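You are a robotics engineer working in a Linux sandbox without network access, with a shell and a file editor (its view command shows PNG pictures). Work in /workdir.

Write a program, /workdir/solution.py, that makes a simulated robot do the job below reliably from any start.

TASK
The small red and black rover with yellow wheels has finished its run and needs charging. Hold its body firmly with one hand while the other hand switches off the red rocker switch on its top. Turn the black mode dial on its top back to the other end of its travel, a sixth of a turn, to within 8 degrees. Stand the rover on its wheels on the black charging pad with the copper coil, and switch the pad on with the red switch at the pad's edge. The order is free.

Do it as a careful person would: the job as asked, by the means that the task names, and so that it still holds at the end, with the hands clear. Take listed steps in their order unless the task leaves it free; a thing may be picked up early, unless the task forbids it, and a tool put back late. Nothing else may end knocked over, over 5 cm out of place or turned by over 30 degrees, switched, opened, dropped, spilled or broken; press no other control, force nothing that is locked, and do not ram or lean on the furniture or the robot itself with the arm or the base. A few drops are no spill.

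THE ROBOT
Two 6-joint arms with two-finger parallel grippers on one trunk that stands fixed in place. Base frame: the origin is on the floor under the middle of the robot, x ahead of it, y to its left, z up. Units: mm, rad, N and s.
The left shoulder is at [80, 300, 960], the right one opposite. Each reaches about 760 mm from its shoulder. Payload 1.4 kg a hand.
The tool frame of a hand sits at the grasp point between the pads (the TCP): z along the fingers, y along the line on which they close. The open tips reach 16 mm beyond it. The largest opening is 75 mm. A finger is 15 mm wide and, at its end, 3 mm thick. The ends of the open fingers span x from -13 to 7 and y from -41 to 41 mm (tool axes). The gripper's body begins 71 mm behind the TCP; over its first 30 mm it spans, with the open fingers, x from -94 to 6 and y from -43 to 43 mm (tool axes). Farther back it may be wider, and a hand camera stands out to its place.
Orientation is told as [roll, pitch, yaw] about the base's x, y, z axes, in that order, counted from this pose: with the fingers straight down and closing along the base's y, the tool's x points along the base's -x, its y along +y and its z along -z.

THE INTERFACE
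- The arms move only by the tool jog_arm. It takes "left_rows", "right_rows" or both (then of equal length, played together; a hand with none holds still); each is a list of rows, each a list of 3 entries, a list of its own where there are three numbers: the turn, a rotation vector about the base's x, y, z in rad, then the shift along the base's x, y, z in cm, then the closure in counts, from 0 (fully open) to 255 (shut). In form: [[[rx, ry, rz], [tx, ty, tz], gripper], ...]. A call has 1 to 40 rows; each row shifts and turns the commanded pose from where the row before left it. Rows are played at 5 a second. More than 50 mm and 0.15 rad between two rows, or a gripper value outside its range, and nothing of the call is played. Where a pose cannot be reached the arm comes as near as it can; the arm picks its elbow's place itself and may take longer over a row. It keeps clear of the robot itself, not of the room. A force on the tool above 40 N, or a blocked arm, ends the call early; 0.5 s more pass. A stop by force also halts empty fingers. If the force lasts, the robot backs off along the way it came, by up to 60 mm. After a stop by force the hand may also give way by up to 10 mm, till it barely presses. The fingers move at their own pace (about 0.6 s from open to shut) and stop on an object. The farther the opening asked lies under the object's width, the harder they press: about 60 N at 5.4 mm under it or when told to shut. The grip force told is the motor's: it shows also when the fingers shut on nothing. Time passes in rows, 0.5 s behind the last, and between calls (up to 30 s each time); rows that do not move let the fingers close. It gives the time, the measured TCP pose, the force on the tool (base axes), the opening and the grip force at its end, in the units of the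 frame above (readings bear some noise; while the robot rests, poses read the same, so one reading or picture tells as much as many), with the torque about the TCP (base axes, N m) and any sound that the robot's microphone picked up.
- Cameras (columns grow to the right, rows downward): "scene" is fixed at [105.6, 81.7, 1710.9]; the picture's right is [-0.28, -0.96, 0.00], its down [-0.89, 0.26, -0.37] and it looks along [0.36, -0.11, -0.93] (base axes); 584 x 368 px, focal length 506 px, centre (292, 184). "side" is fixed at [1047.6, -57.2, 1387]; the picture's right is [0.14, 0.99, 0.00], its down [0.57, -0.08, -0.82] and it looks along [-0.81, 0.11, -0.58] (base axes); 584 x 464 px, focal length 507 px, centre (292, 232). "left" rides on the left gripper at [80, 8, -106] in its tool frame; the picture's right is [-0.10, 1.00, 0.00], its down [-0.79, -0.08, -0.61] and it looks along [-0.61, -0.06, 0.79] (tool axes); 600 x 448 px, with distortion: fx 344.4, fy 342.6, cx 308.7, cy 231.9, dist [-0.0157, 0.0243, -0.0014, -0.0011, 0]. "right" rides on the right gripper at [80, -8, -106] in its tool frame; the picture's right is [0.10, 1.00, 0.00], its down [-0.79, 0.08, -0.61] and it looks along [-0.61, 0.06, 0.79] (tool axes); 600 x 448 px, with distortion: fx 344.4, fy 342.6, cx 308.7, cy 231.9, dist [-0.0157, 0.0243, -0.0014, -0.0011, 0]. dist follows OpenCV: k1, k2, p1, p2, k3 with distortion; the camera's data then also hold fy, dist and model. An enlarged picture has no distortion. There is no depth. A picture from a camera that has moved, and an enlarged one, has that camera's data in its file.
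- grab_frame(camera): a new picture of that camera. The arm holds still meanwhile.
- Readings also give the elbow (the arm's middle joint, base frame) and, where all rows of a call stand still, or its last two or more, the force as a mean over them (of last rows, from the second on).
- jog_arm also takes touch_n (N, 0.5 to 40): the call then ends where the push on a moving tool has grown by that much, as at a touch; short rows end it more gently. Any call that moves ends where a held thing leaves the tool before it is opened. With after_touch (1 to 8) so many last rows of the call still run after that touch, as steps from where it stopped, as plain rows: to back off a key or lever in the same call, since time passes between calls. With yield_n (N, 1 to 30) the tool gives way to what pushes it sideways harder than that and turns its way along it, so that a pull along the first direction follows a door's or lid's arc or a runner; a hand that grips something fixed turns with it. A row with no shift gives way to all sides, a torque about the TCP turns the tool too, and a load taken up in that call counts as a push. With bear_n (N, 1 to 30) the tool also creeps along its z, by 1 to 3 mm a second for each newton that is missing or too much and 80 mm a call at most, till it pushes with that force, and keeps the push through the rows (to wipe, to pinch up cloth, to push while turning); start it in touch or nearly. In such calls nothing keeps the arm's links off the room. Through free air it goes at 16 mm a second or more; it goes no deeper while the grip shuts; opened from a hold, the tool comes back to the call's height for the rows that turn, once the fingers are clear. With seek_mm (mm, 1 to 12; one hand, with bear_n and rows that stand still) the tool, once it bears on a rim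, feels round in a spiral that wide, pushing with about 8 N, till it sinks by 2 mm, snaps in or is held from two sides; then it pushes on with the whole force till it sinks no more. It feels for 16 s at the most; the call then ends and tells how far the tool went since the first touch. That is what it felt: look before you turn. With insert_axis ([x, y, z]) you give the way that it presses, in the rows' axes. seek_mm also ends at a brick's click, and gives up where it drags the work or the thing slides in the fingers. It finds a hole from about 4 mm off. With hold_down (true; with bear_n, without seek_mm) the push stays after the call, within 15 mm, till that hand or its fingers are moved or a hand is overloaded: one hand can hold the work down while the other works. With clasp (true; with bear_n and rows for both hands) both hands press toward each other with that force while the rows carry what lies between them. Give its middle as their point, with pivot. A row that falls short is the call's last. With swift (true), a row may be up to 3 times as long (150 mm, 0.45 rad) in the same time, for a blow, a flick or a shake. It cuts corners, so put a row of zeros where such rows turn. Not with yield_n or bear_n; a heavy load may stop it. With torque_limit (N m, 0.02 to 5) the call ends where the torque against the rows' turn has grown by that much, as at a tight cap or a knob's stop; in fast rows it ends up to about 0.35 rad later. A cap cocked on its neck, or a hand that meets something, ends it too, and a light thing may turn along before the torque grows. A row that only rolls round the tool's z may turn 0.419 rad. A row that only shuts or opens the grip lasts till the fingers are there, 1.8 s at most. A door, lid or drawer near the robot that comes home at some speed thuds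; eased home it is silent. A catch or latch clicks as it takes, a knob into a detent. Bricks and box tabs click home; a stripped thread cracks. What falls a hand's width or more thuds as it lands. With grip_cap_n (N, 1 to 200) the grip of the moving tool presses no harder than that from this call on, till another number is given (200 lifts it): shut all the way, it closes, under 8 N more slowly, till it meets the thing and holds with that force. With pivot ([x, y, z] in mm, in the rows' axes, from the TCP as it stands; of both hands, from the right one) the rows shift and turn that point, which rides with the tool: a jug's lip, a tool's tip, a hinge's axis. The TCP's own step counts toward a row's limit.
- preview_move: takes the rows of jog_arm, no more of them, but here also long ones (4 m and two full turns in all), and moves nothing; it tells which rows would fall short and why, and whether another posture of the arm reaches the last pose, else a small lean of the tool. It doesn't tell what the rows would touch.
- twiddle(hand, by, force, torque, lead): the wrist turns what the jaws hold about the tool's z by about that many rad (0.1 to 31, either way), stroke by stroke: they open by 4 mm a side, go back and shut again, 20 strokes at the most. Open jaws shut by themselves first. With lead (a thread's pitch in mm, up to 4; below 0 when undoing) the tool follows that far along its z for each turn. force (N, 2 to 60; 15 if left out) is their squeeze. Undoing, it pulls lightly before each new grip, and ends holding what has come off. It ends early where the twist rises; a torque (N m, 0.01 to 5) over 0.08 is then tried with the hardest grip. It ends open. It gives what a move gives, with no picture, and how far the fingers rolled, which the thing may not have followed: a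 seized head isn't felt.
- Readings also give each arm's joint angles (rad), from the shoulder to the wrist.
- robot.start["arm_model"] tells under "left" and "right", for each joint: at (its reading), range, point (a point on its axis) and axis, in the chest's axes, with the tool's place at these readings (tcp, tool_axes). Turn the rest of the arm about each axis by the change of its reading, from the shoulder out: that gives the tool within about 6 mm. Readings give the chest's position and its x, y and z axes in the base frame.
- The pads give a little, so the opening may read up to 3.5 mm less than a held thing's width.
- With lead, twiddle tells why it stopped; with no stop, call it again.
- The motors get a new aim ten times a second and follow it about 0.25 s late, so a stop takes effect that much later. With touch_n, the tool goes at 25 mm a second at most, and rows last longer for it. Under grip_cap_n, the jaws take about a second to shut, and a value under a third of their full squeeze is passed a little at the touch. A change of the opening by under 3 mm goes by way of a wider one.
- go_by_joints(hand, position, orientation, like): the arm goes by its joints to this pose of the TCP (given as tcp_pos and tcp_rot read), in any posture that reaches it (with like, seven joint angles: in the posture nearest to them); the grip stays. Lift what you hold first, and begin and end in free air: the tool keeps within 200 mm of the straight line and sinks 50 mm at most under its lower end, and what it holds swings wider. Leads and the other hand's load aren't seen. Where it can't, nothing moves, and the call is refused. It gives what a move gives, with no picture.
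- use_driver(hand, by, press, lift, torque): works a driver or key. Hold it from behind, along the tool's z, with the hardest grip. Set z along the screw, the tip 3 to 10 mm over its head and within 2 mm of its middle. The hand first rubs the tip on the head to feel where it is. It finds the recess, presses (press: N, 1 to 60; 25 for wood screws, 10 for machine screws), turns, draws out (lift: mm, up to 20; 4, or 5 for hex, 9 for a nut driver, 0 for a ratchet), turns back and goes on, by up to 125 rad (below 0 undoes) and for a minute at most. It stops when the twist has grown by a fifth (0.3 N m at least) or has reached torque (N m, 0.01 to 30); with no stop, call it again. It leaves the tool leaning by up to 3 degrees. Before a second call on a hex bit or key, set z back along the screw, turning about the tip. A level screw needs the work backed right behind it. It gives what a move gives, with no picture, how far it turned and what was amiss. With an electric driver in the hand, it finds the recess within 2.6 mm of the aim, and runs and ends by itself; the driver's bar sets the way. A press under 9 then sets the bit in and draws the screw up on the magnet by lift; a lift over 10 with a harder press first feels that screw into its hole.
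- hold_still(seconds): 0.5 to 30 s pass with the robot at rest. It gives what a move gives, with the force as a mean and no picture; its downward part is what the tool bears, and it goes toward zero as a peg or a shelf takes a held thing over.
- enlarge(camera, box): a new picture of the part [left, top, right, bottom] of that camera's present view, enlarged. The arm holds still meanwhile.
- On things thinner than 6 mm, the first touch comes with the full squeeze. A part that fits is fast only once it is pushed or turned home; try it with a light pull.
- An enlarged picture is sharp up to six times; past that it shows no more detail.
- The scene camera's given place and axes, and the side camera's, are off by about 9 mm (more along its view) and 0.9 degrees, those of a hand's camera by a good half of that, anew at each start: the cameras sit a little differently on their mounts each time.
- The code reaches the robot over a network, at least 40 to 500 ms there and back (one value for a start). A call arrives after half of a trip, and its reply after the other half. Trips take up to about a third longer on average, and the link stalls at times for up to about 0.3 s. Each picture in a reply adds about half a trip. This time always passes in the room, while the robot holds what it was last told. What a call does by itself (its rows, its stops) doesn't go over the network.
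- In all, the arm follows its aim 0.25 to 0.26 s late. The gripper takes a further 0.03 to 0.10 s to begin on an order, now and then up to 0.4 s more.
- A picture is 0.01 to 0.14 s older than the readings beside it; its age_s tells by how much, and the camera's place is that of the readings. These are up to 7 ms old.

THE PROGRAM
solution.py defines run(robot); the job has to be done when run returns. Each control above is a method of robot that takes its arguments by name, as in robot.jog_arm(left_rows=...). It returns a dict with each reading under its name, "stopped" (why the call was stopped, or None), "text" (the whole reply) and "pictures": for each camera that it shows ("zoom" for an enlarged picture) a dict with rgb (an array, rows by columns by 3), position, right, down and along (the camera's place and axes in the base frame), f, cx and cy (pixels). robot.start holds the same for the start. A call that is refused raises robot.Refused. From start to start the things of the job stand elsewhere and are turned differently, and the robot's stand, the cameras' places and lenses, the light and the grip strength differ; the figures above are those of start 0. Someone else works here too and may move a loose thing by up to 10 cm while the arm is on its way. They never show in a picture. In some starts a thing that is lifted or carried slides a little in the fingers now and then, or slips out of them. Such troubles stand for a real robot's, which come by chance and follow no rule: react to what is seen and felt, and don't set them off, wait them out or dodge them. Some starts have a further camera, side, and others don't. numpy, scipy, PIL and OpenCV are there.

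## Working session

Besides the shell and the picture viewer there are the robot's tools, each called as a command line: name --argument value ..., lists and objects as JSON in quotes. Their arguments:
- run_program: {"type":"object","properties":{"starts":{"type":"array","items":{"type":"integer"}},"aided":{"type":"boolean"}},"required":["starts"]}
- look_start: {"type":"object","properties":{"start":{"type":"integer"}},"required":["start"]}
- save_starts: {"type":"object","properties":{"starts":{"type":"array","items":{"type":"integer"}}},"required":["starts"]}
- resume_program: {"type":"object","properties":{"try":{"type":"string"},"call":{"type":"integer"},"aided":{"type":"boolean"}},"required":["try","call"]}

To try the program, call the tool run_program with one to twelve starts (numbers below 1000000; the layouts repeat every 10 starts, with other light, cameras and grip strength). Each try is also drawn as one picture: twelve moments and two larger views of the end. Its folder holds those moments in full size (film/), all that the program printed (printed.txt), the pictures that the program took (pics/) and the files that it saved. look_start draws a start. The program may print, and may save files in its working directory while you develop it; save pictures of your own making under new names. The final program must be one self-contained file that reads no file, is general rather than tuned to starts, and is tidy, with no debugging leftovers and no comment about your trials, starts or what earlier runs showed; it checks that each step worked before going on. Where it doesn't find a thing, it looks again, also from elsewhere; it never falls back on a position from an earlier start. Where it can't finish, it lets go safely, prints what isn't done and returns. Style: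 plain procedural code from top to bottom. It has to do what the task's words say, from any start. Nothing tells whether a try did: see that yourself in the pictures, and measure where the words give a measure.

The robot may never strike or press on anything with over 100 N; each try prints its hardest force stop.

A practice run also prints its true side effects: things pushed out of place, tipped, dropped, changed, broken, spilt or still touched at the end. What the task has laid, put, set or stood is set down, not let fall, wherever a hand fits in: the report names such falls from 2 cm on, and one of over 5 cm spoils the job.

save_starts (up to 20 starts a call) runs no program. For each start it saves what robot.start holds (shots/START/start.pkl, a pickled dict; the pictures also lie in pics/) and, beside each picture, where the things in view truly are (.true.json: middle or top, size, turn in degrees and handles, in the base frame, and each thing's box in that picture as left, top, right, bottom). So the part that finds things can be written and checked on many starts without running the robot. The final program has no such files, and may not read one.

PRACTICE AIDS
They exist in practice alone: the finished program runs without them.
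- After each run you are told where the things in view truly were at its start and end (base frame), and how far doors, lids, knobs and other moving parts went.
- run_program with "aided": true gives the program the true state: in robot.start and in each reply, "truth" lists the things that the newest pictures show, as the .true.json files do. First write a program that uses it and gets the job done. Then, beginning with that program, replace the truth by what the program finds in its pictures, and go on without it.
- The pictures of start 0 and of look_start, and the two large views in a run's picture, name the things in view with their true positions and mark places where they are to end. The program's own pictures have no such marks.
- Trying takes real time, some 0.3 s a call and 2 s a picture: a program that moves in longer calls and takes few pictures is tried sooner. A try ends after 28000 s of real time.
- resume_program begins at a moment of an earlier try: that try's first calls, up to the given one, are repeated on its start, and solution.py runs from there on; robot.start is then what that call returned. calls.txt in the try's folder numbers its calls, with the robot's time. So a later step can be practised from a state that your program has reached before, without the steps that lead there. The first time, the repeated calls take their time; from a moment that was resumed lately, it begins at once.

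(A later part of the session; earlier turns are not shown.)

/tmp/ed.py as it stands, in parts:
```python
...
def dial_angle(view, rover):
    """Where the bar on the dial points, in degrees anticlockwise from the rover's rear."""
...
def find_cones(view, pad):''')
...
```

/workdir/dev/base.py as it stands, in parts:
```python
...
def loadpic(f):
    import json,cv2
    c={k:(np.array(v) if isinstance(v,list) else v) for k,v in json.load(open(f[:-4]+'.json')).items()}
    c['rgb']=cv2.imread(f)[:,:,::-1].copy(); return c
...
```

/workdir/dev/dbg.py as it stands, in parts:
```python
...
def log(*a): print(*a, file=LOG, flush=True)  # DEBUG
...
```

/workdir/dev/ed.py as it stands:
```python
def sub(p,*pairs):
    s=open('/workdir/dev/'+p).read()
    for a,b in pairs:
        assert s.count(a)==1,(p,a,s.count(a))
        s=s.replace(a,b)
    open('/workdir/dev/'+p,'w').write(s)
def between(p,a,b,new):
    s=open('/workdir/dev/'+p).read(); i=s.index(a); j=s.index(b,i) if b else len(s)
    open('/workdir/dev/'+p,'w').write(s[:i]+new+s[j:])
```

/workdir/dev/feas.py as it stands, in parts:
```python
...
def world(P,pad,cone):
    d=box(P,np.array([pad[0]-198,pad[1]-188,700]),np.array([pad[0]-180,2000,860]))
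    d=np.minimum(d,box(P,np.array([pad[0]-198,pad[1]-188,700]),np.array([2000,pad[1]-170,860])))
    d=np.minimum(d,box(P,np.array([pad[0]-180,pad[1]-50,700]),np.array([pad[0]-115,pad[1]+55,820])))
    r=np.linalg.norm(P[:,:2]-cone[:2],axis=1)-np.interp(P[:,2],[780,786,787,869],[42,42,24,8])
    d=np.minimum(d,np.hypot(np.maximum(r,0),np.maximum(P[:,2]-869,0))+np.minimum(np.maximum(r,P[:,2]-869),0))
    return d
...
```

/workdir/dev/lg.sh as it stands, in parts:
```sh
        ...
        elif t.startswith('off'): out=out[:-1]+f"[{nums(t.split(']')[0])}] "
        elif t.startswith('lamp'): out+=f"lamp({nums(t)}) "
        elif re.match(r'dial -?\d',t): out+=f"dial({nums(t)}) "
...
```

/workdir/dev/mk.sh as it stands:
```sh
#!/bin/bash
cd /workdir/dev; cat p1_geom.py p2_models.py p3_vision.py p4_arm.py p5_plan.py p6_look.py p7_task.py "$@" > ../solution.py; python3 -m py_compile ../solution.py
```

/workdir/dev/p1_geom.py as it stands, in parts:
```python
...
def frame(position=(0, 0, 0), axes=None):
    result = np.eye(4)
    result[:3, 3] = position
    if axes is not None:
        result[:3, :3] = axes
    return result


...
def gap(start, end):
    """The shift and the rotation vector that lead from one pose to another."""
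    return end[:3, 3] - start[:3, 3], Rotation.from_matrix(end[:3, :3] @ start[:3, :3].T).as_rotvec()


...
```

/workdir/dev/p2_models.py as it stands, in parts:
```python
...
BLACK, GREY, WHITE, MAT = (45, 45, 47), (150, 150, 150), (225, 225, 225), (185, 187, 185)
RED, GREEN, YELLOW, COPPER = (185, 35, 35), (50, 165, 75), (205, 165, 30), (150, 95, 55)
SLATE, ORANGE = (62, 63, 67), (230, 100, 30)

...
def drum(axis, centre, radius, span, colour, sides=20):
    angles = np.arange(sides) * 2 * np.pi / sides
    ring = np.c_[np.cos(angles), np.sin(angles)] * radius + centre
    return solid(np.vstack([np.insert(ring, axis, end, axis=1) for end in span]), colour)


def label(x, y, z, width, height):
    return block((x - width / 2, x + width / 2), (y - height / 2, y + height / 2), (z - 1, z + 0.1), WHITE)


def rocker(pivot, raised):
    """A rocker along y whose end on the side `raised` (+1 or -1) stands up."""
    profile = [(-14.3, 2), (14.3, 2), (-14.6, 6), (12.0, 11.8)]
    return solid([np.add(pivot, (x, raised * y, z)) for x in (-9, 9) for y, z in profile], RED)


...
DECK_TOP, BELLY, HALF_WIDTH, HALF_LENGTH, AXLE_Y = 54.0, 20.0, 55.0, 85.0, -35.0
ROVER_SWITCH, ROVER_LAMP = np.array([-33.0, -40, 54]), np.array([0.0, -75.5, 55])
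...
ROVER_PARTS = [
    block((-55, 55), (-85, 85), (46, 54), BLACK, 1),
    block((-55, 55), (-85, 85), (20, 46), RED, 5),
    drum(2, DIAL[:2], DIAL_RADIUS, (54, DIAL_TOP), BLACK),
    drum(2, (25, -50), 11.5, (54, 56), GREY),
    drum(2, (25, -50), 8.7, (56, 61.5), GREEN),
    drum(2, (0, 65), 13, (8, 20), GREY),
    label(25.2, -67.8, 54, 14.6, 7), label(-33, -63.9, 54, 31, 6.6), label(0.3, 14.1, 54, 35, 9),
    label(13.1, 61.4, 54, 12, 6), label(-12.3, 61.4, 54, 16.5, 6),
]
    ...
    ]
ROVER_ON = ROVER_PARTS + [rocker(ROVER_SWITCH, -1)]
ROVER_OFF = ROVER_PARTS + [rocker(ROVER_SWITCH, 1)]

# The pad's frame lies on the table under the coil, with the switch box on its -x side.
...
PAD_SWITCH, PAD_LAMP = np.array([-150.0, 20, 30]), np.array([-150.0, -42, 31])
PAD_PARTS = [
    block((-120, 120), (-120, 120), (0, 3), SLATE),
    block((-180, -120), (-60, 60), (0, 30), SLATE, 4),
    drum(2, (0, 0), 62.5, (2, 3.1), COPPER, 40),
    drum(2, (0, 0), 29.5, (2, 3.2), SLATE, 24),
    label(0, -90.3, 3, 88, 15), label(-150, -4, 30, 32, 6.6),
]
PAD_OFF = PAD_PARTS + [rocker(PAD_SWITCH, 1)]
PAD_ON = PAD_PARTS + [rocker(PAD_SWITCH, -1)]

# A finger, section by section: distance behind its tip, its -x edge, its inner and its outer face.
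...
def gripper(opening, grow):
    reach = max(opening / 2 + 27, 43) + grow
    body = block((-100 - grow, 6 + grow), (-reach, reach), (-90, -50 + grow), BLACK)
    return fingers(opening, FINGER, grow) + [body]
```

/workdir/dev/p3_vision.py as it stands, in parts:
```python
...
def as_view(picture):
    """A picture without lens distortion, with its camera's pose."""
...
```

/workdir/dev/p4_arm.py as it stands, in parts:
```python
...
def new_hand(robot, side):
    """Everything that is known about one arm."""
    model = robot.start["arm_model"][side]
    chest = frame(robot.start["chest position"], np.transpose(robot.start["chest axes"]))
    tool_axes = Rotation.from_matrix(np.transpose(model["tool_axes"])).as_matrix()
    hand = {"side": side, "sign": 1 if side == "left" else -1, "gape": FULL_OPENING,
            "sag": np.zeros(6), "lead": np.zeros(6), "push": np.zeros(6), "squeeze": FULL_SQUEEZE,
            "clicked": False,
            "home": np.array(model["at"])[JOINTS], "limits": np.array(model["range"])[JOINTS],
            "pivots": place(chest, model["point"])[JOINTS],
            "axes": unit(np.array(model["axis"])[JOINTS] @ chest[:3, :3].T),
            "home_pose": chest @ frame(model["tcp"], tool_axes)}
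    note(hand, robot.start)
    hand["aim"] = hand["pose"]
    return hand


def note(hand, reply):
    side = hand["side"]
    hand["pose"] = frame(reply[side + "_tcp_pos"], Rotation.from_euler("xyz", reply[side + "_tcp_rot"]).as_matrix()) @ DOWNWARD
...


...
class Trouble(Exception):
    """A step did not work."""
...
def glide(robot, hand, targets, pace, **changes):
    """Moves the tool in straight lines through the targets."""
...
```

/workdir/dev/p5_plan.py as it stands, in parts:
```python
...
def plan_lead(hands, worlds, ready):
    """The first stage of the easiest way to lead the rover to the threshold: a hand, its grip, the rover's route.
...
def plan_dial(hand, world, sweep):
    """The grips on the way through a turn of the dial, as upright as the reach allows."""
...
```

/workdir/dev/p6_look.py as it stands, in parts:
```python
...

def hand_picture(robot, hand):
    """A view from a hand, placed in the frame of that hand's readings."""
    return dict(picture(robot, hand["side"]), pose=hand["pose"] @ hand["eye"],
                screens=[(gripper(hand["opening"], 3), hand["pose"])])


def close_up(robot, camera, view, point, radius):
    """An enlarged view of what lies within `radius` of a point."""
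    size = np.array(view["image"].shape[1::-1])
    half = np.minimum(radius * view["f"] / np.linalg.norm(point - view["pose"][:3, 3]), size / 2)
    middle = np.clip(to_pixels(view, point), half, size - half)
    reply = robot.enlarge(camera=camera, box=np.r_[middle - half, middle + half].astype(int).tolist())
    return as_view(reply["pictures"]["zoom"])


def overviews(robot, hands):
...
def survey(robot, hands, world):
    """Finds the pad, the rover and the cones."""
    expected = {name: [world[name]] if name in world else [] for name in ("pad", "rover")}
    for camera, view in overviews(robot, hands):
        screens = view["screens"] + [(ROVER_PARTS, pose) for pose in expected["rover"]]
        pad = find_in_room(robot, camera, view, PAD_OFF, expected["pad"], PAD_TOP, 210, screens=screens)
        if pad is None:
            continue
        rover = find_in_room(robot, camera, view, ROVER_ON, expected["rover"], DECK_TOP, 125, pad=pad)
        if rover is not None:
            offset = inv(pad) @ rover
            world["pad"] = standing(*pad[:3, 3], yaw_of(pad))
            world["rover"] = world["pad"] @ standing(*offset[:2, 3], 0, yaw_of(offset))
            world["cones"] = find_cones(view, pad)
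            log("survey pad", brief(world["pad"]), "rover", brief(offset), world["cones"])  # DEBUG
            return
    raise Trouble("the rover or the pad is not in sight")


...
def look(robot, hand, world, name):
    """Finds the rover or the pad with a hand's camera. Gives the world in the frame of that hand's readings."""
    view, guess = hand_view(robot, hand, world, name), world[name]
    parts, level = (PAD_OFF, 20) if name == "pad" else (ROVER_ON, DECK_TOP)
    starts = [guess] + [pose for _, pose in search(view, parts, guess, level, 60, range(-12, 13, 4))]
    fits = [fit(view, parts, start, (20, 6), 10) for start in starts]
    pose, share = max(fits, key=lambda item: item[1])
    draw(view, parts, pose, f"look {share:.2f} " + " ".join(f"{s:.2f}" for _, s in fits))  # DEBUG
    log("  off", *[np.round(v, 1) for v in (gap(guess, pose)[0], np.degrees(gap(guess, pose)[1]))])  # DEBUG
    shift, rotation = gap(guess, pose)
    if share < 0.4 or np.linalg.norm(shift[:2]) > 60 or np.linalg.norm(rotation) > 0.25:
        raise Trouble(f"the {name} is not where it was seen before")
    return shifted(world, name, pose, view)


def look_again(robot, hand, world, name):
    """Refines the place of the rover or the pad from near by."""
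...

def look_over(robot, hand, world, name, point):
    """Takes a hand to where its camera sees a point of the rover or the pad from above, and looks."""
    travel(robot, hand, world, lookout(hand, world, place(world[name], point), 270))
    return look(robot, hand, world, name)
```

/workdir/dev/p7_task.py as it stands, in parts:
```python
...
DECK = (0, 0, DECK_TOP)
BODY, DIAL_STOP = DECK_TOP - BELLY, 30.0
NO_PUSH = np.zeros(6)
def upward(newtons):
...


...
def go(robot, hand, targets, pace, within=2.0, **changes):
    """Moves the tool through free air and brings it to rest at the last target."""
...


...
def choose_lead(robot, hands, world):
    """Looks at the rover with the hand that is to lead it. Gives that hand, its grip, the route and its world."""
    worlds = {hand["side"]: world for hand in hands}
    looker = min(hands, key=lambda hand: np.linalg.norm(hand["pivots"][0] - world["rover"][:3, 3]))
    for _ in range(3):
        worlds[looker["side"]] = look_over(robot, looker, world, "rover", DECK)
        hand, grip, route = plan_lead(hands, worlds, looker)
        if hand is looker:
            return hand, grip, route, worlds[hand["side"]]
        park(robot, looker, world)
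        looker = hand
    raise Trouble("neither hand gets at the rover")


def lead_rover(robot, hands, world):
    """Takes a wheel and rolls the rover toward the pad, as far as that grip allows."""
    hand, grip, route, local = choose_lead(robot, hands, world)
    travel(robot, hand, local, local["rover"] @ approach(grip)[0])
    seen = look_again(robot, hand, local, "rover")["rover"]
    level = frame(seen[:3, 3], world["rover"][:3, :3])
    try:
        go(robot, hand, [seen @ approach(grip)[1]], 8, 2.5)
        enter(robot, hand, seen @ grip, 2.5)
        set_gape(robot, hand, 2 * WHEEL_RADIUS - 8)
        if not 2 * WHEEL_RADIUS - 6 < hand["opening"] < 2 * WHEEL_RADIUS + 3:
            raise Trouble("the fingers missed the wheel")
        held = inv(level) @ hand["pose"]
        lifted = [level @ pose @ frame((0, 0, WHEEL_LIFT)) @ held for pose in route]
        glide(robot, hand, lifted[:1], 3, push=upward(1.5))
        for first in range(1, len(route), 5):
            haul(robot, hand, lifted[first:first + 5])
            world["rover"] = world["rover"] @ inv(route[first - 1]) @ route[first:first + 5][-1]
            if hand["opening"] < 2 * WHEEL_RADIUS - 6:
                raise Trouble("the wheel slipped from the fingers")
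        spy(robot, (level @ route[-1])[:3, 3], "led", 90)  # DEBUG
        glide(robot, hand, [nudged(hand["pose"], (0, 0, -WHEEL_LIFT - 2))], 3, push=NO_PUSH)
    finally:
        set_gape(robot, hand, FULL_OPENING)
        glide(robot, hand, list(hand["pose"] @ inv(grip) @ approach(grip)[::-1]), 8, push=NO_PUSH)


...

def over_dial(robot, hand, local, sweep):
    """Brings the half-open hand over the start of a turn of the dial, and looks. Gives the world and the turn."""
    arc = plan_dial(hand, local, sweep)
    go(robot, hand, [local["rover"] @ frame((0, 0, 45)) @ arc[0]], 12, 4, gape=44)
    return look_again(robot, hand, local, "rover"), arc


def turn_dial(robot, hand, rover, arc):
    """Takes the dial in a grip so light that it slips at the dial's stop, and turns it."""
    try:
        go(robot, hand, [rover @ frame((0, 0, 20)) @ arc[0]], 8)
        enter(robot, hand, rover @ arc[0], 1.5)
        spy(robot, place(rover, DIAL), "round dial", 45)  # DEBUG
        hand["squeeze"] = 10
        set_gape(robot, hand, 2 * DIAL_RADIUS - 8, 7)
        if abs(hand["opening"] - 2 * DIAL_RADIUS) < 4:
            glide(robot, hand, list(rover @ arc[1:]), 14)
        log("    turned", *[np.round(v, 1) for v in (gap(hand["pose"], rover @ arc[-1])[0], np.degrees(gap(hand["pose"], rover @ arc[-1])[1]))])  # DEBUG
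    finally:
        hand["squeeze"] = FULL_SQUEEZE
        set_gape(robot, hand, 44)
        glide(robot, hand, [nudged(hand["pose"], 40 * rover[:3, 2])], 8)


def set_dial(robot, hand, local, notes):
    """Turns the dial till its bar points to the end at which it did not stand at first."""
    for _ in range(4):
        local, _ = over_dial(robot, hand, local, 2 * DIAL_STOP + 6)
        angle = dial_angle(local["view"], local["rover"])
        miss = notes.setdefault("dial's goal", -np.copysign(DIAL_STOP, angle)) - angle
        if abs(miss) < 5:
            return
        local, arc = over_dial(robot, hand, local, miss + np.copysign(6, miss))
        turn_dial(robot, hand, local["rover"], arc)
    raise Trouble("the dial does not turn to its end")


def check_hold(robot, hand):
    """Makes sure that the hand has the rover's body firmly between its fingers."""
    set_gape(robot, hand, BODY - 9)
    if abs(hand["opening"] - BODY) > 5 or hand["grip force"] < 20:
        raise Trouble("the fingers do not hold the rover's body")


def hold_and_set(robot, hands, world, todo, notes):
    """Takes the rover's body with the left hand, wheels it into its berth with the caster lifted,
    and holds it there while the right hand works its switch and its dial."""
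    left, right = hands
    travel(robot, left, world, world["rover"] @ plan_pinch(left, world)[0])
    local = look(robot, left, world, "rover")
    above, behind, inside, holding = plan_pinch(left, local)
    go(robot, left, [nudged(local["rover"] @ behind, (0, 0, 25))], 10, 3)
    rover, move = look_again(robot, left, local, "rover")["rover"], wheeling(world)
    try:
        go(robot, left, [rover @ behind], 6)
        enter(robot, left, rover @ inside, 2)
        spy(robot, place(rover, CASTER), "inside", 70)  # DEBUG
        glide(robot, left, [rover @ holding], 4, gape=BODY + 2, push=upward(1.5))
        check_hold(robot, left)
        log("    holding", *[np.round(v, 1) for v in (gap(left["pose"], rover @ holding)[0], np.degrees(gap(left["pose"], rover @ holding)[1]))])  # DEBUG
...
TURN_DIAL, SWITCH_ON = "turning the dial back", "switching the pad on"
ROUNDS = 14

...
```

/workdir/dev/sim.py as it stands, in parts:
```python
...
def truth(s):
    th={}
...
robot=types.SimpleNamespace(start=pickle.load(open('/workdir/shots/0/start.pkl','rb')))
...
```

```bash
cd /workdir/dev; cat > t32.py <<'E'
from sim import *
for d in sorted(glob.glob('/workdir/runs/01[789]*')):
    s=int(d.split('start')[1]); w=truth(s)
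    print(s,[ [(x-w['cones'][0]).round().astype(int).tolist() for x in find_cones(as_view(loadpic(f)),w['pad'])] for f in sorted(glob.glob(d+'/pics/*_scene.png'))[1:3]])
E
python3 t32.py
python3 - <<'E'
from ed import *
sub('p2_models.py',
('SLATE, ORANGE = (62, 63, 67), (230, 100, 30)','SLATE = (62, 63, 67)'),
('''ROVER_ON = ROVER_PARTS + [rocker(ROVER_SWITCH, -1)]
ROVER_OFF = ROVER_PARTS + [rocker(ROVER_SWITCH, 1)]
''',''),
('''    drum(2, (0, 65), 13, (8, 20), GREY),
''','''    drum(2, (0, 65), 13, (8, 20), GREY),
    rocker(ROVER_SWITCH, -1),
'''),
('''    label(0, -90.3, 3, 88, 15), label(-150, -4, 30, 32, 6.6),
]
PAD_OFF = PAD_PARTS + [rocker(PAD_SWITCH, 1)]
PAD_ON = PAD_PARTS + [rocker(PAD_SWITCH, -1)]
''','''    rocker(PAD_SWITCH, 1),
    label(0, -90.3, 3, 88, 15), label(-150, -4, 30, 32, 6.6),
]
'''))
s=open('p6_look.py').read().replace('PAD_OFF','PAD_PARTS').replace('ROVER_ON','ROVER_PARTS'); open('p6_look.py','w').write(s)
between('p6_look.py','def hand_picture','def close_up','''def hand_picture(robot, hand):
    """A view from a hand that has come to rest, placed in the frame of that hand's readings."""
    for _ in range(5):
        before, reply = hand["pose"], robot.grab_frame(camera=hand["side"])
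        note(hand, reply)
        shift, rotation = gap(before, hand["pose"])
        log("  still", shift, np.degrees(rotation))  # DEBUG
        if np.linalg.norm(shift) < 0.5 and np.linalg.norm(rotation) < 0.004:
            break
        note(hand, robot.hold_still(seconds=0.5))
    return dict(as_view(reply["pictures"][hand["side"]]), pose=hand["pose"] @ hand["eye"],
                screens=[(gripper(hand["opening"], 3), hand["pose"])])


''')
sub('p6_look.py',
('''            world["cones"] = find_cones(view, pad)
''','''            world["cones"] = find_cones(view, pad)
            for name in ("side", "left"):
                if not world["cones"] and name in robot.start["pictures"]:
                    world["cones"] = find_cones(as_view(robot.start["pictures"][name]), pad)
'''),
('np.linalg.norm(shift[:2]) > 60','np.linalg.norm(shift[:2]) > 75'),
('''def look_over(''','''def check_unmoved(hand, world, local):
    """Each hand finds the rover off its surveyed place by a steady error of its own.

    Any other offset calls for a new survey: either the rover has been moved, or the offset will repeat."""
    shift, rotation = gap(world["rover"], local["rover"])
    known, hand["offset"] = hand["offset"], np.r_[shift[:2], 170 * rotation[2]]
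    if np.linalg.norm(hand["offset"] - known) > 25:
        raise Trouble("the rover may have been moved")


def look_over('''))
sub('p4_arm.py',('''"clicked": False,
''','''"clicked": False, "offset": np.zeros(3),
'''))
sub('p7_task.py',
('''        hand, grip, route = plan_lead(hands, worlds, looker)
''','''        check_unmoved(looker, world, worlds[looker["side"]])
        hand, grip, route = plan_lead(hands, worlds, looker)
'''),
('''    local = look(robot, left, world, "rover")
''','''    local = look(robot, left, world, "rover")
    check_unmoved(left, world, local)
'''),
('glide(robot, hand, lifted[:1], 3, push=upward(1.5))','glide(robot, hand, lifted[:1], 3, push=upward(2.5))'),
('ROUNDS = 14','ROUNDS = 20'))
between('p7_task.py','def over_dial','def turn_dial','')
between('p7_task.py','def set_dial','def check_hold','''def set_dial(robot, hand, local, notes):
    """Turns the dial till its bar points to the end at which it did not stand at first."""
    sweep = 2 * DIAL_STOP + OVERTURN
    for _ in range(7):
        arc = plan_dial(hand, local, sweep)
        go(robot, hand, [local["rover"] @ frame((0, 0, 45)) @ arc[0]], 10, 4, gape=44)
        local = look_again(robot, hand, local, "rover")
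        angle = dial_angle(local["view"], local["rover"])
        miss = notes.setdefault("dial's goal", -np.copysign(DIAL_STOP, angle)) - angle
        if abs(miss) < 5:
            return
        needed = miss + np.copysign(OVERTURN, miss)
        if abs(needed - sweep) < 4:
            turn_dial(robot, hand, local["rover"], arc)
        else:
            sweep = needed
    raise Trouble("the dial does not turn to its end")


''')
sub('p7_task.py',('BODY, DIAL_STOP = DECK_TOP - BELLY, 30.0','BODY = DECK_TOP - BELLY\nDIAL_STOP, OVERTURN = 30.0, 6.0'))
E
./mk.sh dbg.py; sed -i "s/        elif t.startswith('lamp')/        elif t.startswith('still') and max(abs(float(x)) for x in re.findall(r'-?\\\\d+\\\\.\\\\d*',t))>.4: out+=f'swing({nums(t)}) '\n        elif t.startswith('lamp')/" lg.sh; grep still lg.sh
```

```text
0 [[[-24, -12]], [[-16, -16]]]
4 [[[0, -20]], [[0, -20]]]
10 [[], []]
11 [[[-6, -6]], [[-6, -6]]]
12 [[[9, -8]], [[9, -8]]]
14 [[[-4, 0]], [[-4, 0]]]
16 [[[-9, -24]], [[-9, -24]]]
13 [[[-10, -6]], [[-10, -6]]]
15 [[[-14, -18]], [[-14, -18]]]
17 [[[-26, -18]], [[-26, -18]]]
18 [[[12, -8]], [[12, -8]]]
19 [[[-36, 4]], [[-36, 4]]]
21 [[[6, -34]], [[6, -34]]]
22 [[], []]
        elif t.startswith('still') and max(abs(float(x)) for x in re.findall(r'-?\d+\.\d*',t))>.4: out+=f'swing({nums(t)}) '
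```

run_program --starts '[19,24,25,26,27,28,29,30]'

```text
start 19: the program crashed; ended at 15 s after 9 calls; force stops 0; side effects: none; picture: runs/020_start19/film.png
truly, at the start (base frame, mm): rover middle [545.0, 142.0, 807.0], turned 44.0 degrees; rover power switch middle [545.0, 94.0, 836.0], turned to 12.0 degrees (shut -12.0, open 12.0); rover mode dial middle [514.0, 174.0, 844.0], turned to 60.0 degrees (shut 0.0, open 60.0); charging pad plate top [530.0, -150.0, 783.0], turned 0.0 degrees; charging pad power switch middle [380.0, -131.0, 812.0], turned to -12.0 degrees (shut -12.0, open 12.0); marker cone middle [448.0, 400.0, 824.0], turned 51.0 degrees; rover left wheel middle [615.0, 167.0, 812.0], turned to 0.0 degrees (shut 0.0, open 360.0); rover go button middle [594.0, 127.0, 838.0], slid to -0.0 (shut 0.0, open 3.0); rover right wheel middle [517.0, 73.0, 812.0], turned to 0.0 degrees (shut 0.0, open 360.0)
truly, at the end (base frame, mm): rover middle [545.0, 142.0, 807.0], turned 44.0 degrees; rover power switch middle [545.0, 94.0, 836.0], turned to 12.0 degrees (shut -12.0, open 12.0); rover mode dial middle [514.0, 174.0, 844.0], turned to 60.0 degrees (shut 0.0, open 60.0); charging pad plate top [530.0, -150.0, 783.0], turned 0.0 degrees; charging pad power switch middle [380.0, -131.0, 812.0], turned to -12.0 degrees (shut -12.0, open 12.0); rover right wheel middle [517.0, 73.0, 812.0], turned to 0.0 degrees (shut 0.0, open 360.0); rover go button middle [594.0, 127.0, 838.0], slid to -0.0 (shut 0.0, open 3.0); rover left wheel middle [615.0, 167.0, 812.0], turned to 0.0 degrees (shut 0.0, open 360.0); marker cone middle [448.0, 400.0, 824.0], turned 51.0 degrees
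truly, parts that move: rover power switch turns from -12 (shut) to 12 (open) degrees: 12 at the start, 12 to 12 on the way, 12 at the end; rover mode dial turns from 0 (shut) to 60 (open) degrees: 60 at the start, 60 to 60 on the way, 60 at the end; charging pad power switch turns from -12 (shut) to 12 (open) degrees: -12 at the start, -12 to -12 on the way, -12 at the end; rover left wheel turns from 0 (shut) to 360 (open) degrees: 0 at the start, 0 to 0 on the way, 0 at the end; rover go button slides from 0 (shut) to 3 (open) mm: -0 at the start, -0 to -0 on the way, -0 at the end; rover right wheel turns from 0 (shut) to 360 (open) degrees: 0 at the start, 0 to 0 on the way, 0 at the end
Traceback (most recent call last):
  File "solution.py", line 1211, in run
    lead_rover(robot, hands, world)
    ~~~~~~~~~~^^^^^^^^^^^^^^^^^^^^^
  File "solution.py", line 1033, in lead_rover
    hand, grip, route, local = choose_lead(robot, hands, world)
                               ~~~~~~~~~~~^^^^^^^^^^^^^^^^^^^^^
  File "solution.py", line 1021, in choose_lead
    worlds[looker["side"]] = look_over(robot, looker, world, "rover", DECK)
                             ~~~~~~~~~^^^^^^^^^^^^^^^^^^^^^^^^^^^^^^^^^^^^^
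  File "solution.py", line 968, in look_over
    return look(robot, hand, world, name)
  File "solution.py", line 931, in look
    view, guess = hand_view(robot, hand, world, name), world[name]
                  ~~~~~~~~~^^^^^^^^^^^^^^^^^^^^^^^^^^
  File "solution.py", line 918, in hand_view
    view = hand_picture(robot, hand)
  File "solution.py", line 816, in hand_picture
    note(hand, reply)
    ~~~~^^^^^^^^^^^^^
  File "solution.py", line 428, in note
    hand["pose"] = frame(reply[side + "_tcp_pos"], Rotation.from_euler("xyz", reply[side + "_tcp_rot"]).as_matrix()) @ DOWNWARD
                         ~~~~~^^^^^^^^^^^^^^^^^^^
KeyError: 'left_tcp_pos'

start 24: the program crashed; ended at 19 s after 9 calls; force stops 0; side effects: none; picture: runs/020_start24/film.png
truly, at the start (base frame, mm): rover middle [507.0, 74.0, 807.0], turned -20.0 degrees; rover power switch middle [464.0, 53.0, 836.0], turned to 12.0 degrees (shut -12.0, open 12.0); rover mode dial middle [523.0, 116.0, 844.0], turned to 60.0 degrees (shut 0.0, open 60.0); charging pad plate top [580.0, -150.0, 783.0], turned 0.0 degrees; charging pad power switch middle [430.0, -131.0, 812.0], turned to -12.0 degrees (shut -12.0, open 12.0); marker cone middle [510.0, 400.0, 824.0], turned 51.0 degrees; rover right wheel middle [433.0, 69.0, 812.0], turned to 0.0 degrees (shut 0.0, open 360.0); rover go button middle [515.0, 23.0, 838.0], slid to -0.0 (shut 0.0, open 3.0); rover left wheel middle [560.0, 22.0, 812.0], turned to 0.0 degrees (shut 0.0, open 360.0)
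truly, at the end (base frame, mm): rover middle [507.0, 74.0, 807.0], turned -20.0 degrees; rover power switch middle [464.0, 53.0, 836.0], turned to 12.0 degrees (shut -12.0, open 12.0); rover mode dial middle [523.0, 116.0, 844.0], turned to 60.0 degrees (shut 0.0, open 60.0); charging pad plate top [580.0, -150.0, 783.0], turned 0.0 degrees; charging pad power switch middle [430.0, -131.0, 812.0], turned to -12.0 degrees (shut -12.0, open 12.0); rover right wheel middle [433.0, 69.0, 812.0], turned to 0.0 degrees (shut 0.0, open 360.0); rover go button middle [515.0, 23.0, 838.0], slid to -0.0 (shut 0.0, open 3.0); rover left wheel middle [560.0, 22.0, 812.0], turned to 0.0 degrees (shut 0.0, open 360.0); marker cone middle [510.0, 400.0, 824.0], turned 51.0 degrees
truly, parts that move: rover power switch turns from -12 (shut) to 12 (open) degrees: 12 at the start, 12 to 12 on the way, 12 at the end; rover mode dial turns from 0 (shut) to 60 (open) degrees: 60 at the start, 60 to 60 on the way, 60 at the end; charging pad power switch turns from -12 (shut) to 12 (open) degrees: -12 at the start, -12 to -12 on the way, -12 at the end; rover right wheel turns from 0 (shut) to 360 (open) degrees: 0 at the start, 0 to 0 on the way, 0 at the end; rover go button slides from 0 (shut) to 3 (open) mm: -0 at the start, -0 to -0 on the way, -0 at the end; rover left wheel turns from 0 (shut) to 360 (open) degrees: 0 at the start, 0 to 0 on the way, 0 at the end
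Traceback (most recent call last):
  File "solution.py", line 1211, in run
    lead_rover(robot, hands, world)
    ~~~~~~~~~~^^^^^^^^^^^^^^^^^^^^^
  File "solution.py", line 1033, in lead_rover
    hand, grip, route, local = choose_lead(robot, hands, world)
                               ~~~~~~~~~~~^^^^^^^^^^^^^^^^^^^^^
  File "solution.py", line 1021, in choose_lead
    worlds[looker["side"]] = look_over(robot, looker, world, "rover", DECK)
                             ~~~~~~~~~^^^^^^^^^^^^^^^^^^^^^^^^^^^^^^^^^^^^^
  File "solution.py", line 968, in look_over
    return look(robot, hand, world, name)
  File "solution.py", line 931, in look
    view, guess = hand_view(robot, hand, world, name), world[name]
                  ~~~~~~~~~^^^^^^^^^^^^^^^^^^^^^^^^^^
  File "solution.py", line 918, in hand_view
    view = hand_picture(robot, hand)
  File "solution.py", line 816, in hand_picture
    note(hand, reply)
    ~~~~^^^^^^^^^^^^^
  File "solution.py", line 428, in note
    hand["pose"] = frame(reply[side + "_tcp_pos"], Rotation.from_euler("xyz", reply[side + "_tcp_rot"]).as_matrix()) @ DOWNWARD
                         ~~~~~^^^^^^^^^^^^^^^^^^^
KeyError: 'left_tcp_pos'

start 25: the program crashed; ended at 14 s after 9 calls; force stops 0; side effects: none; picture: runs/020_start25/film.png
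truly, at the start (base frame, mm): rover middle [603.0, 171.0, 807.0], turned 38.0 degrees; rover power switch middle [598.0, 124.0, 836.0], turned to 12.0 degrees (shut -12.0, open 12.0); rover mode dial middle [575.0, 207.0, 844.0], turned to 60.0 degrees (shut 0.0, open 60.0); charging pad plate top [530.0, -100.0, 783.0], turned 0.0 degrees; charging pad power switch middle [380.0, -81.0, 812.0], turned to -12.0 degrees (shut -12.0, open 12.0); marker cone middle [510.0, 488.0, 824.0], turned 51.0 degrees; rover right wheel middle [568.0, 106.0, 812.0], turned to 0.0 degrees (shut 0.0, open 360.0); rover go button middle [650.0, 151.0, 838.0], slid to -0.0 (shut 0.0, open 3.0); rover left wheel middle [675.0, 189.0, 812.0], turned to 0.0 degrees (shut 0.0, open 360.0)
truly, at the end (base frame, mm): rover middle [603.0, 171.0, 807.0], turned 38.0 degrees; rover power switch middle [598.0, 124.0, 836.0], turned to 12.0 degrees (shut -12.0, open 12.0); rover mode dial middle [575.0, 207.0, 844.0], turned to 60.0 degrees (shut 0.0, open 60.0); charging pad plate top [530.0, -100.0, 783.0], turned 0.0 degrees; charging pad power switch middle [380.0, -81.0, 812.0], turned to -12.0 degrees (shut -12.0, open 12.0); rover right wheel middle [568.0, 106.0, 812.0], turned to 0.0 degrees (shut 0.0, open 360.0); rover go button middle [650.0, 151.0, 838.0], slid to -0.0 (shut 0.0, open 3.0); rover left wheel middle [675.0, 189.0, 812.0], turned to 0.0 degrees (shut 0.0, open 360.0); marker cone middle [510.0, 488.0, 824.0], turned 51.0 degrees
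truly, parts that move: rover power switch turns from -12 (shut) to 12 (open) degrees: 12 at the start, 12 to 12 on the way, 12 at the end; rover mode dial turns from 0 (shut) to 60 (open) degrees: 60 at the start, 60 to 60 on the way, 60 at the end; charging pad power switch turns from -12 (shut) to 12 (open) degrees: -12 at the start, -12 to -12 on the way, -12 at the end; rover right wheel turns from 0 (shut) to 360 (open) degrees: 0 at the start, 0 to 0 on the way, 0 at the end; rover go button slides from 0 (shut) to 3 (open) mm: -0 at the start, -0 to -0 on the way, -0 at the end; rover left wheel turns from 0 (shut) to 360 (open) degrees: 0 at the start, 0 to 0 on the way, 0 at the end
Traceback (most recent call last):
  File "solution.py", line 1211, in run
    lead_rover(robot, hands, world)
    ~~~~~~~~~~^^^^^^^^^^^^^^^^^^^^^
  File "solution.py", line 1033, in lead_rover
    hand, grip, route, local = choose_lead(robot, hands, world)
                               ~~~~~~~~~~~^^^^^^^^^^^^^^^^^^^^^
  File "solution.py", line 1021, in choose_lead
    worlds[looker["side"]] = look_over(robot, looker, world, "rover", DECK)
                             ~~~~~~~~~^^^^^^^^^^^^^^^^^^^^^^^^^^^^^^^^^^^^^
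  File "solution.py", line 968, in look_over
    return look(robot, hand, world, name)
  File "solution.py", line 931, in look
    view, guess = hand_view(robot, hand, world, name), world[name]
                  ~~~~~~~~~^^^^^^^^^^^^^^^^^^^^^^^^^^
  File "solution.py", line 918, in hand_view
    view = hand_picture(robot, hand)
  File "solution.py", line 816, in hand_picture
    note(hand, reply)
    ~~~~^^^^^^^^^^^^^
  File "solution.py", line 428, in note
    hand["pose"] = frame(reply[side + "_tcp_pos"], Rotation.from_euler("xyz", reply[side + "_tcp_rot"]).as_matrix()) @ DOWNWARD
                         ~~~~~^^^^^^^^^^^^^^^^^^^
KeyError: 'left_tcp_pos'

start 26: the program crashed; ended at 15 s after 9 calls; force stops 0; side effects: none; picture: runs/020_start26/film.png
truly, at the start (base frame, mm): rover middle [686.0, 111.0, 807.0], turned -6.0 degrees; rover power switch middle [649.0, 80.0, 836.0], turned to 12.0 degrees (shut -12.0, open 12.0); rover mode dial middle [691.0, 156.0, 844.0], turned to 60.0 degrees (shut 0.0, open 60.0); charging pad plate top [530.0, -150.0, 783.0], turned 0.0 degrees; charging pad power switch middle [380.0, -131.0, 812.0], turned to -12.0 degrees (shut -12.0, open 12.0); marker cone middle [645.0, 400.0, 824.0], turned 51.0 degrees; rover right wheel middle [615.0, 89.0, 812.0], turned to 0.0 degrees (shut 0.0, open 360.0); rover go button middle [706.0, 63.0, 838.0], slid to -0.0 (shut 0.0, open 3.0); rover left wheel middle [750.0, 74.0, 812.0], turned to 0.0 degrees (shut 0.0, open 360.0)
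truly, at the end (base frame, mm): rover middle [686.0, 111.0, 807.0], turned -6.0 degrees; rover power switch middle [649.0, 80.0, 836.0], turned to 12.0 degrees (shut -12.0, open 12.0); rover mode dial middle [691.0, 156.0, 844.0], turned to 60.0 degrees (shut 0.0, open 60.0); charging pad plate top [530.0, -150.0, 783.0], turned 0.0 degrees; charging pad power switch middle [380.0, -131.0, 812.0], turned to -12.0 degrees (shut -12.0, open 12.0); rover right wheel middle [615.0, 89.0, 812.0], turned to 0.0 degrees (shut 0.0, open 360.0); rover go button middle [706.0, 63.0, 838.0], slid to -0.0 (shut 0.0, open 3.0); rover left wheel middle [750.0, 74.0, 812.0], turned to 0.0 degrees (shut 0.0, open 360.0); marker cone middle [645.0, 400.0, 824.0], turned 51.0 degrees
truly, parts that move: rover power switch turns from -12 (shut) to 12 (open) degrees: 12 at the start, 12 to 12 on the way, 12 at the end; rover mode dial turns from 0 (shut) to 60 (open) degrees: 60 at the start, 60 to 60 on the way, 60 at the end; charging pad power switch turns from -12 (shut) to 12 (open) degrees: -12 at the start, -12 to -12 on the way, -12 at the end; rover right wheel turns from 0 (shut) to 360 (open) degrees: 0 at the start, 0 to 0 on the way, 0 at the end; rover go button slides from 0 (shut) to 3 (open) mm: -0 at the start, -0 to -0 on the way, -0 at the end; rover left wheel turns from 0 (shut) to 360 (open) degrees: 0 at the start, 0 to 0 on the way, 0 at the end
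Traceback (most recent call last):
  File "solution.py", line 1211, in run
    lead_rover(robot, hands, world)
    ~~~~~~~~~~^^^^^^^^^^^^^^^^^^^^^
  File "solution.py", line 1033, in lead_rover
    hand, grip, route, local = choose_lead(robot, hands, world)
                               ~~~~~~~~~~~^^^^^^^^^^^^^^^^^^^^^
  File "solution.py", line 1021, in choose_lead
    worlds[looker["side"]] = look_over(robot, looker, world, "rover", DECK)
                             ~~~~~~~~~^^^^^^^^^^^^^^^^^^^^^^^^^^^^^^^^^^^^^
  File "solution.py", line 968, in look_over
    return look(robot, hand, world, name)
  File "solution.py", line 931, in look
    view, guess = hand_view(robot, hand, world, name), world[name]
                  ~~~~~~~~~^^^^^^^^^^^^^^^^^^^^^^^^^^
  File "solution.py", line 918, in hand_view
    view = hand_picture(robot, hand)
  File "solution.py", line 816, in hand_picture
    note(hand, reply)
    ~~~~^^^^^^^^^^^^^
  File "solution.py", line 428, in note
    hand["pose"] = frame(reply[side + "_tcp_pos"], Rotation.from_euler("xyz", reply[side + "_tcp_rot"]).as_matrix()) @ DOWNWARD
                         ~~~~~^^^^^^^^^^^^^^^^^^^
KeyError: 'left_tcp_pos'

start 27: the program crashed; ended at 17 s after 9 calls; force stops 0; side effects: none; picture: runs/020_start27/film.png
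truly, at the start (base frame, mm): rover middle [542.0, 221.0, 807.0], turned -18.0 degrees; rover power switch middle [500.0, 198.0, 836.0], turned to 12.0 degrees (shut -12.0, open 12.0); rover mode dial middle [556.0, 264.0, 844.0], turned to 60.0 degrees (shut 0.0, open 60.0); charging pad plate top [530.0, -150.0, 783.0], turned 0.0 degrees; charging pad power switch middle [380.0, -131.0, 812.0], turned to -12.0 degrees (shut -12.0, open 12.0); rover right wheel middle [468.0, 213.0, 812.0], turned to 0.0 degrees (shut 0.0, open 360.0); rover go button middle [552.0, 171.0, 838.0], slid to -0.0 (shut 0.0, open 3.0); marker cone middle [510.0, 462.0, 824.0], turned 51.0 degrees; rover left wheel middle [598.0, 172.0, 812.0], turned to 0.0 degrees (shut 0.0, open 360.0)
truly, at the end (base frame, mm): rover middle [542.0, 221.0, 807.0], turned -18.0 degrees; rover power switch middle [500.0, 198.0, 836.0], turned to 12.0 degrees (shut -12.0, open 12.0); rover mode dial middle [556.0, 264.0, 844.0], turned to 60.0 degrees (shut 0.0, open 60.0); charging pad plate top [530.0, -150.0, 783.0], turned 0.0 degrees; charging pad power switch middle [380.0, -131.0, 812.0], turned to -12.0 degrees (shut -12.0, open 12.0); rover right wheel middle [468.0, 213.0, 812.0], turned to 0.0 degrees (shut 0.0, open 360.0); rover go button middle [552.0, 171.0, 838.0], slid to -0.0 (shut 0.0, open 3.0); rover left wheel middle [598.0, 172.0, 812.0], turned to 0.0 degrees (shut 0.0, open 360.0); marker cone middle [510.0, 462.0, 824.0], turned 51.0 degrees
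truly, parts that move: rover power switch turns from -12 (shut) to 12 (open) degrees: 12 at the start, 12 to 12 on the way, 12 at the end; rover mode dial turns from 0 (shut) to 60 (open) degrees: 60 at the start, 60 to 60 on the way, 60 at the end; charging pad power switch turns from -12 (shut) to 12 (open) degrees: -12 at the start, -12 to -12 on the way, -12 at the end; rover right wheel turns from 0 (shut) to 360 (open) degrees: 0 at the start, 0 to 0 on the way, 0 at the end; rover go button slides from 0 (shut) to 3 (open) mm: -0 at the start, -0 to -0 on the way, -0 at the end; rover left wheel turns from 0 (shut) to 360 (open) degrees: 0 at the start, 0 to 0 on the way, 0 at the end
Traceback (most recent call last):
  File "solution.py", line 1211, in run
    lead_rover(robot, hands, world)
    ~~~~~~~~~~^^^^^^^^^^^^^^^^^^^^^
  File "solution.py", line 1033, in lead_rover
    hand, grip, route, local = choose_lead(robot, hands, world)
                               ~~~~~~~~~~~^^^^^^^^^^^^^^^^^^^^^
  File "solution.py", line 1021, in choose_lead
    worlds[looker["side"]] = look_over(robot, looker, world, "rover", DECK)
                             ~~~~~~~~~^^^^^^^^^^^^^^^^^^^^^^^^^^^^^^^^^^^^^
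  File "solution.py", line 968, in look_over
    return look(robot, hand, world, name)
  File "solution.py", line 931, in look
    view, guess = hand_view(robot, hand, world, name), world[name]
                  ~~~~~~~~~^^^^^^^^^^^^^^^^^^^^^^^^^^
  File "solution.py", line 918, in hand_view
    view = hand_picture(robot, hand)
  File "solution.py", line 816, in hand_picture
    note(hand, reply)
    ~~~~^^^^^^^^^^^^^
  File "solution.py", line 428, in note
    hand["pose"] = frame(reply[side + "_tcp_pos"], Rotation.from_euler("xyz", reply[side + "_tcp_rot"]).as_matrix()) @ DOWNWARD
                         ~~~~~^^^^^^^^^^^^^^^^^^^
KeyError: 'left_tcp_pos'

start 28: the program crashed; ended at 20 s after 9 calls; force stops 0; side effects: none; picture: runs/020_start28/film.png
truly, at the start (base frame, mm): rover middle [538.0, 49.0, 807.0], turned -2.0 degrees; rover power switch middle [504.0, 16.0, 836.0], turned to 12.0 degrees (shut -12.0, open 12.0); rover mode dial middle [539.0, 95.0, 844.0], turned to 60.0 degrees (shut 0.0, open 60.0); charging pad plate top [580.0, -150.0, 783.0], turned 0.0 degrees; charging pad power switch middle [430.0, -131.0, 812.0], turned to -12.0 degrees (shut -12.0, open 12.0); marker cone middle [486.0, 400.0, 824.0], turned 51.0 degrees; rover right wheel middle [469.0, 22.0, 812.0], turned to 0.0 degrees (shut 0.0, open 360.0); rover go button middle [562.0, 4.0, 838.0], slid to -0.0 (shut 0.0, open 3.0); rover left wheel middle [605.0, 18.0, 812.0], turned to 0.0 degrees (shut 0.0, open 360.0)
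truly, at the end (base frame, mm): rover middle [538.0, 49.0, 807.0], turned -2.0 degrees; rover power switch middle [504.0, 16.0, 836.0], turned to 12.0 degrees (shut -12.0, open 12.0); rover mode dial middle [539.0, 95.0, 844.0], turned to 60.0 degrees (shut 0.0, open 60.0); charging pad plate top [580.0, -150.0, 783.0], turned 0.0 degrees; charging pad power switch middle [430.0, -131.0, 812.0], turned to -12.0 degrees (shut -12.0, open 12.0); rover right wheel middle [469.0, 22.0, 812.0], turned to 0.0 degrees (shut 0.0, open 360.0); rover go button middle [562.0, 4.0, 838.0], slid to -0.0 (shut 0.0, open 3.0); rover left wheel middle [605.0, 18.0, 812.0], turned to 0.0 degrees (shut 0.0, open 360.0); marker cone middle [486.0, 400.0, 824.0], turned 51.0 degrees
truly, parts that move: rover power switch turns from -12 (shut) to 12 (open) degrees: 12 at the start, 12 to 12 on the way, 12 at the end; rover mode dial turns from 0 (shut) to 60 (open) degrees: 60 at the start, 60 to 60 on the way, 60 at the end; charging pad power switch turns from -12 (shut) to 12 (open) degrees: -12 at the start, -12 to -12 on the way, -12 at the end; rover right wheel turns from 0 (shut) to 360 (open) degrees: 0 at the start, 0 to 0 on the way, 0 at the end; rover go button slides from 0 (shut) to 3 (open) mm: -0 at the start, -0 to -0 on the way, -0 at the end; rover left wheel turns from 0 (shut) to 360 (open) degrees: 0 at the start, 0 to 0 on the way, 0 at the end
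Traceback (most recent call last):
  File "solution.py", line 1211, in run
    lead_rover(robot, hands, world)
    ~~~~~~~~~~^^^^^^^^^^^^^^^^^^^^^
  File "solution.py", line 1033, in lead_rover
    hand, grip, route, local = choose_lead(robot, hands, world)
                               ~~~~~~~~~~~^^^^^^^^^^^^^^^^^^^^^
  File "solution.py", line 1021, in choose_lead
    worlds[looker["side"]] = look_over(robot, looker, world, "rover", DECK)
                             ~~~~~~~~~^^^^^^^^^^^^^^^^^^^^^^^^^^^^^^^^^^^^^
  File "solution.py", line 968, in look_over
    return look(robot, hand, world, name)
  File "solution.py", line 931, in look
    view, guess = hand_view(robot, hand, world, name), world[name]
                  ~~~~~~~~~^^^^^^^^^^^^^^^^^^^^^^^^^^
  File "solution.py", line 918, in hand_view
    view = hand_picture(robot, hand)
  File "solution.py", line 816, in hand_picture
    note(hand, reply)
    ~~~~^^^^^^^^^^^^^
  File "solution.py", line 428, in note
    hand["pose"] = frame(reply[side + "_tcp_pos"], Rotation.from_euler("xyz", reply[side + "_tcp_rot"]).as_matrix()) @ DOWNWARD
                         ~~~~~^^^^^^^^^^^^^^^^^^^
KeyError: 'left_tcp_pos'

start 29: the program crashed; ended at 16 s after 9 calls; force stops 0; side effects: none; picture: runs/020_start29/film.png
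truly, at the start (base frame, mm): rover middle [545.0, 142.0, 807.0], turned 44.0 degrees; rover power switch middle [545.0, 94.0, 836.0], turned to 12.0 degrees (shut -12.0, open 12.0); rover mode dial middle [514.0, 174.0, 844.0], turned to 60.0 degrees (shut 0.0, open 60.0); charging pad plate top [530.0, -150.0, 783.0], turned 0.0 degrees; charging pad power switch middle [380.0, -131.0, 812.0], turned to -12.0 degrees (shut -12.0, open 12.0); marker cone middle [448.0, 400.0, 824.0], turned 51.0 degrees; rover left wheel middle [615.0, 167.0, 812.0], turned to 0.0 degrees (shut 0.0, open 360.0); rover go button middle [594.0, 127.0, 838.0], slid to -0.0 (shut 0.0, open 3.0); rover right wheel middle [517.0, 73.0, 812.0], turned to 0.0 degrees (shut 0.0, open 360.0)
truly, at the end (base frame, mm): rover middle [545.0, 142.0, 807.0], turned 44.0 degrees; rover power switch middle [545.0, 94.0, 836.0], turned to 12.0 degrees (shut -12.0, open 12.0); rover mode dial middle [514.0, 174.0, 844.0], turned to 60.0 degrees (shut 0.0, open 60.0); charging pad plate top [530.0, -150.0, 783.0], turned 0.0 degrees; charging pad power switch middle [380.0, -131.0, 812.0], turned to -12.0 degrees (shut -12.0, open 12.0); rover go button middle [594.0, 127.0, 838.0], slid to -0.0 (shut 0.0, open 3.0); rover right wheel middle [517.0, 73.0, 812.0], turned to 0.0 degrees (shut 0.0, open 360.0); rover left wheel middle [615.0, 167.0, 812.0], turned to 0.0 degrees (shut 0.0, open 360.0); marker cone middle [448.0, 400.0, 824.0], turned 51.0 degrees
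truly, parts that move: rover power switch turns from -12 (shut) to 12 (open) degrees: 12 at the start, 12 to 12 on the way, 12 at the end; rover mode dial turns from 0 (shut) to 60 (open) degrees: 60 at the start, 60 to 60 on the way, 60 at the end; charging pad power switch turns from -12 (shut) to 12 (open) degrees: -12 at the start, -12 to -12 on the way, -12 at the end; rover left wheel turns from 0 (shut) to 360 (open) degrees: 0 at the start, 0 to 0 on the way, 0 at the end; rover go button slides from 0 (shut) to 3 (open) mm: -0 at the start, -0 to -0 on the way, -0 at the end; rover right wheel turns from 0 (shut) to 360 (open) degrees: 0 at the start, 0 to 0 on the way, 0 at the end
Traceback (most recent call last):
  File "solution.py", line 1211, in run
    lead_rover(robot, hands, world)
    ~~~~~~~~~~^^^^^^^^^^^^^^^^^^^^^
  File "solution.py", line 1033, in lead_rover
    hand, grip, route, local = choose_lead(robot, hands, world)
                               ~~~~~~~~~~~^^^^^^^^^^^^^^^^^^^^^
  File "solution.py", line 1021, in choose_lead
    worlds[looker["side"]] = look_over(robot, looker, world, "rover", DECK)
                             ~~~~~~~~~^^^^^^^^^^^^^^^^^^^^^^^^^^^^^^^^^^^^^
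  File "solution.py", line 968, in look_over
    return look(robot, hand, world, name)
  File "solution.py", line 931, in look
    view, guess = hand_view(robot, hand, world, name), world[name]
                  ~~~~~~~~~^^^^^^^^^^^^^^^^^^^^^^^^^^
  File "solution.py", line 918, in hand_view
    view = hand_picture(robot, hand)
  File "solution.py", line 816, in hand_picture
    note(hand, reply)
    ~~~~^^^^^^^^^^^^^
  File "solution.py", line 428, in note
    hand["pose"] = frame(reply[side + "_tcp_pos"], Rotation.from_euler("xyz", reply[side + "_tcp_rot"]).as_matrix()) @ DOWNWARD
                         ~~~~~^^^^^^^^^^^^^^^^^^^
KeyError: 'left_tcp_pos'

start 30: the program crashed; ended at 16 s after 11 calls; force stops 0; side effects: none; picture: runs/020_start30/film.png
truly, at the start (base frame, mm): rover middle [476.0, 116.0, 807.0], turned 30.0 degrees; rover power switch middle [465.0, 70.0, 836.0], turned to 12.0 degrees (shut -12.0, open 12.0); rover mode dial middle [453.0, 155.0, 844.0], turned to 60.0 degrees (shut 0.0, open 60.0); charging pad plate top [530.0, -100.0, 783.0], turned 0.0 degrees; charging pad power switch middle [380.0, -81.0, 812.0], turned to -12.0 degrees (shut -12.0, open 12.0); marker cone middle [392.0, 450.0, 824.0], turned 51.0 degrees; rover left wheel middle [550.0, 124.0, 812.0], turned to 0.0 degrees (shut 0.0, open 360.0); rover go button middle [520.0, 90.0, 838.0], slid to -0.0 (shut 0.0, open 3.0); rover right wheel middle [432.0, 56.0, 812.0], turned to 0.0 degrees (shut 0.0, open 360.0)
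truly, at the end (base frame, mm): rover middle [476.0, 116.0, 807.0], turned 30.0 degrees; rover power switch middle [465.0, 70.0, 836.0], turned to 12.0 degrees (shut -12.0, open 12.0); rover mode dial middle [453.0, 155.0, 844.0], turned to 60.0 degrees (shut 0.0, open 60.0); charging pad plate top [530.0, -100.0, 783.0], turned 0.0 degrees; charging pad power switch middle [380.0, -81.0, 812.0], turned to -12.0 degrees (shut -12.0, open 12.0); rover right wheel middle [432.0, 56.0, 812.0], turned to 0.0 degrees (shut 0.0, open 360.0); rover go button middle [520.0, 90.0, 838.0], slid to -0.0 (shut 0.0, open 3.0); rover left wheel middle [550.0, 124.0, 812.0], turned to 0.0 degrees (shut 0.0, open 360.0); marker cone middle [392.0, 450.0, 824.0], turned 51.0 degrees
truly, parts that move: rover power switch turns from -12 (shut) to 12 (open) degrees: 12 at the start, 12 to 12 on the way, 12 at the end; rover mode dial turns from 0 (shut) to 60 (open) degrees: 60 at the start, 60 to 60 on the way, 60 at the end; charging pad power switch turns from -12 (shut) to 12 (open) degrees: -12 at the start, -12 to -12 on the way, -12 at the end; rover left wheel turns from 0 (shut) to 360 (open) degrees: 0 at the start, 0 to 0 on the way, 0 at the end; rover go button slides from 0 (shut) to 3 (open) mm: -0 at the start, -0 to -0 on the way, -0 at the end; rover right wheel turns from 0 (shut) to 360 (open) degrees: 0 at the start, 0 to 0 on the way, 0 at the end
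Traceback (most recent call last):
  File "solution.py", line 1211, in run
    lead_rover(robot, hands, world)
    ~~~~~~~~~~^^^^^^^^^^^^^^^^^^^^^
  File "solution.py", line 1033, in lead_rover
    hand, grip, route, local = choose_lead(robot, hands, world)
                               ~~~~~~~~~~~^^^^^^^^^^^^^^^^^^^^^
  File "solution.py", line 1021, in choose_lead
    worlds[looker["side"]] = look_over(robot, looker, world, "rover", DECK)
                             ~~~~~~~~~^^^^^^^^^^^^^^^^^^^^^^^^^^^^^^^^^^^^^
  File "solution.py", line 968, in look_over
    return look(robot, hand, world, name)
  File "solution.py", line 931, in look
    view, guess = hand_view(robot, hand, world, name), world[name]
                  ~~~~~~~~~^^^^^^^^^^^^^^^^^^^^^^^^^^
  File "solution.py", line 918, in hand_view
    view = hand_picture(robot, hand)
  File "solution.py", line 816, in hand_picture
    note(hand, reply)
    ~~~~^^^^^^^^^^^^^
  File "solution.py", line 428, in note
    hand["pose"] = frame(reply[side + "_tcp_pos"], Rotation.from_euler("xyz", reply[side + "_tcp_rot"]).as_matrix()) @ DOWNWARD
                         ~~~~~^^^^^^^^^^^^^^^^^^^
KeyError: 'left_tcp_pos'
```

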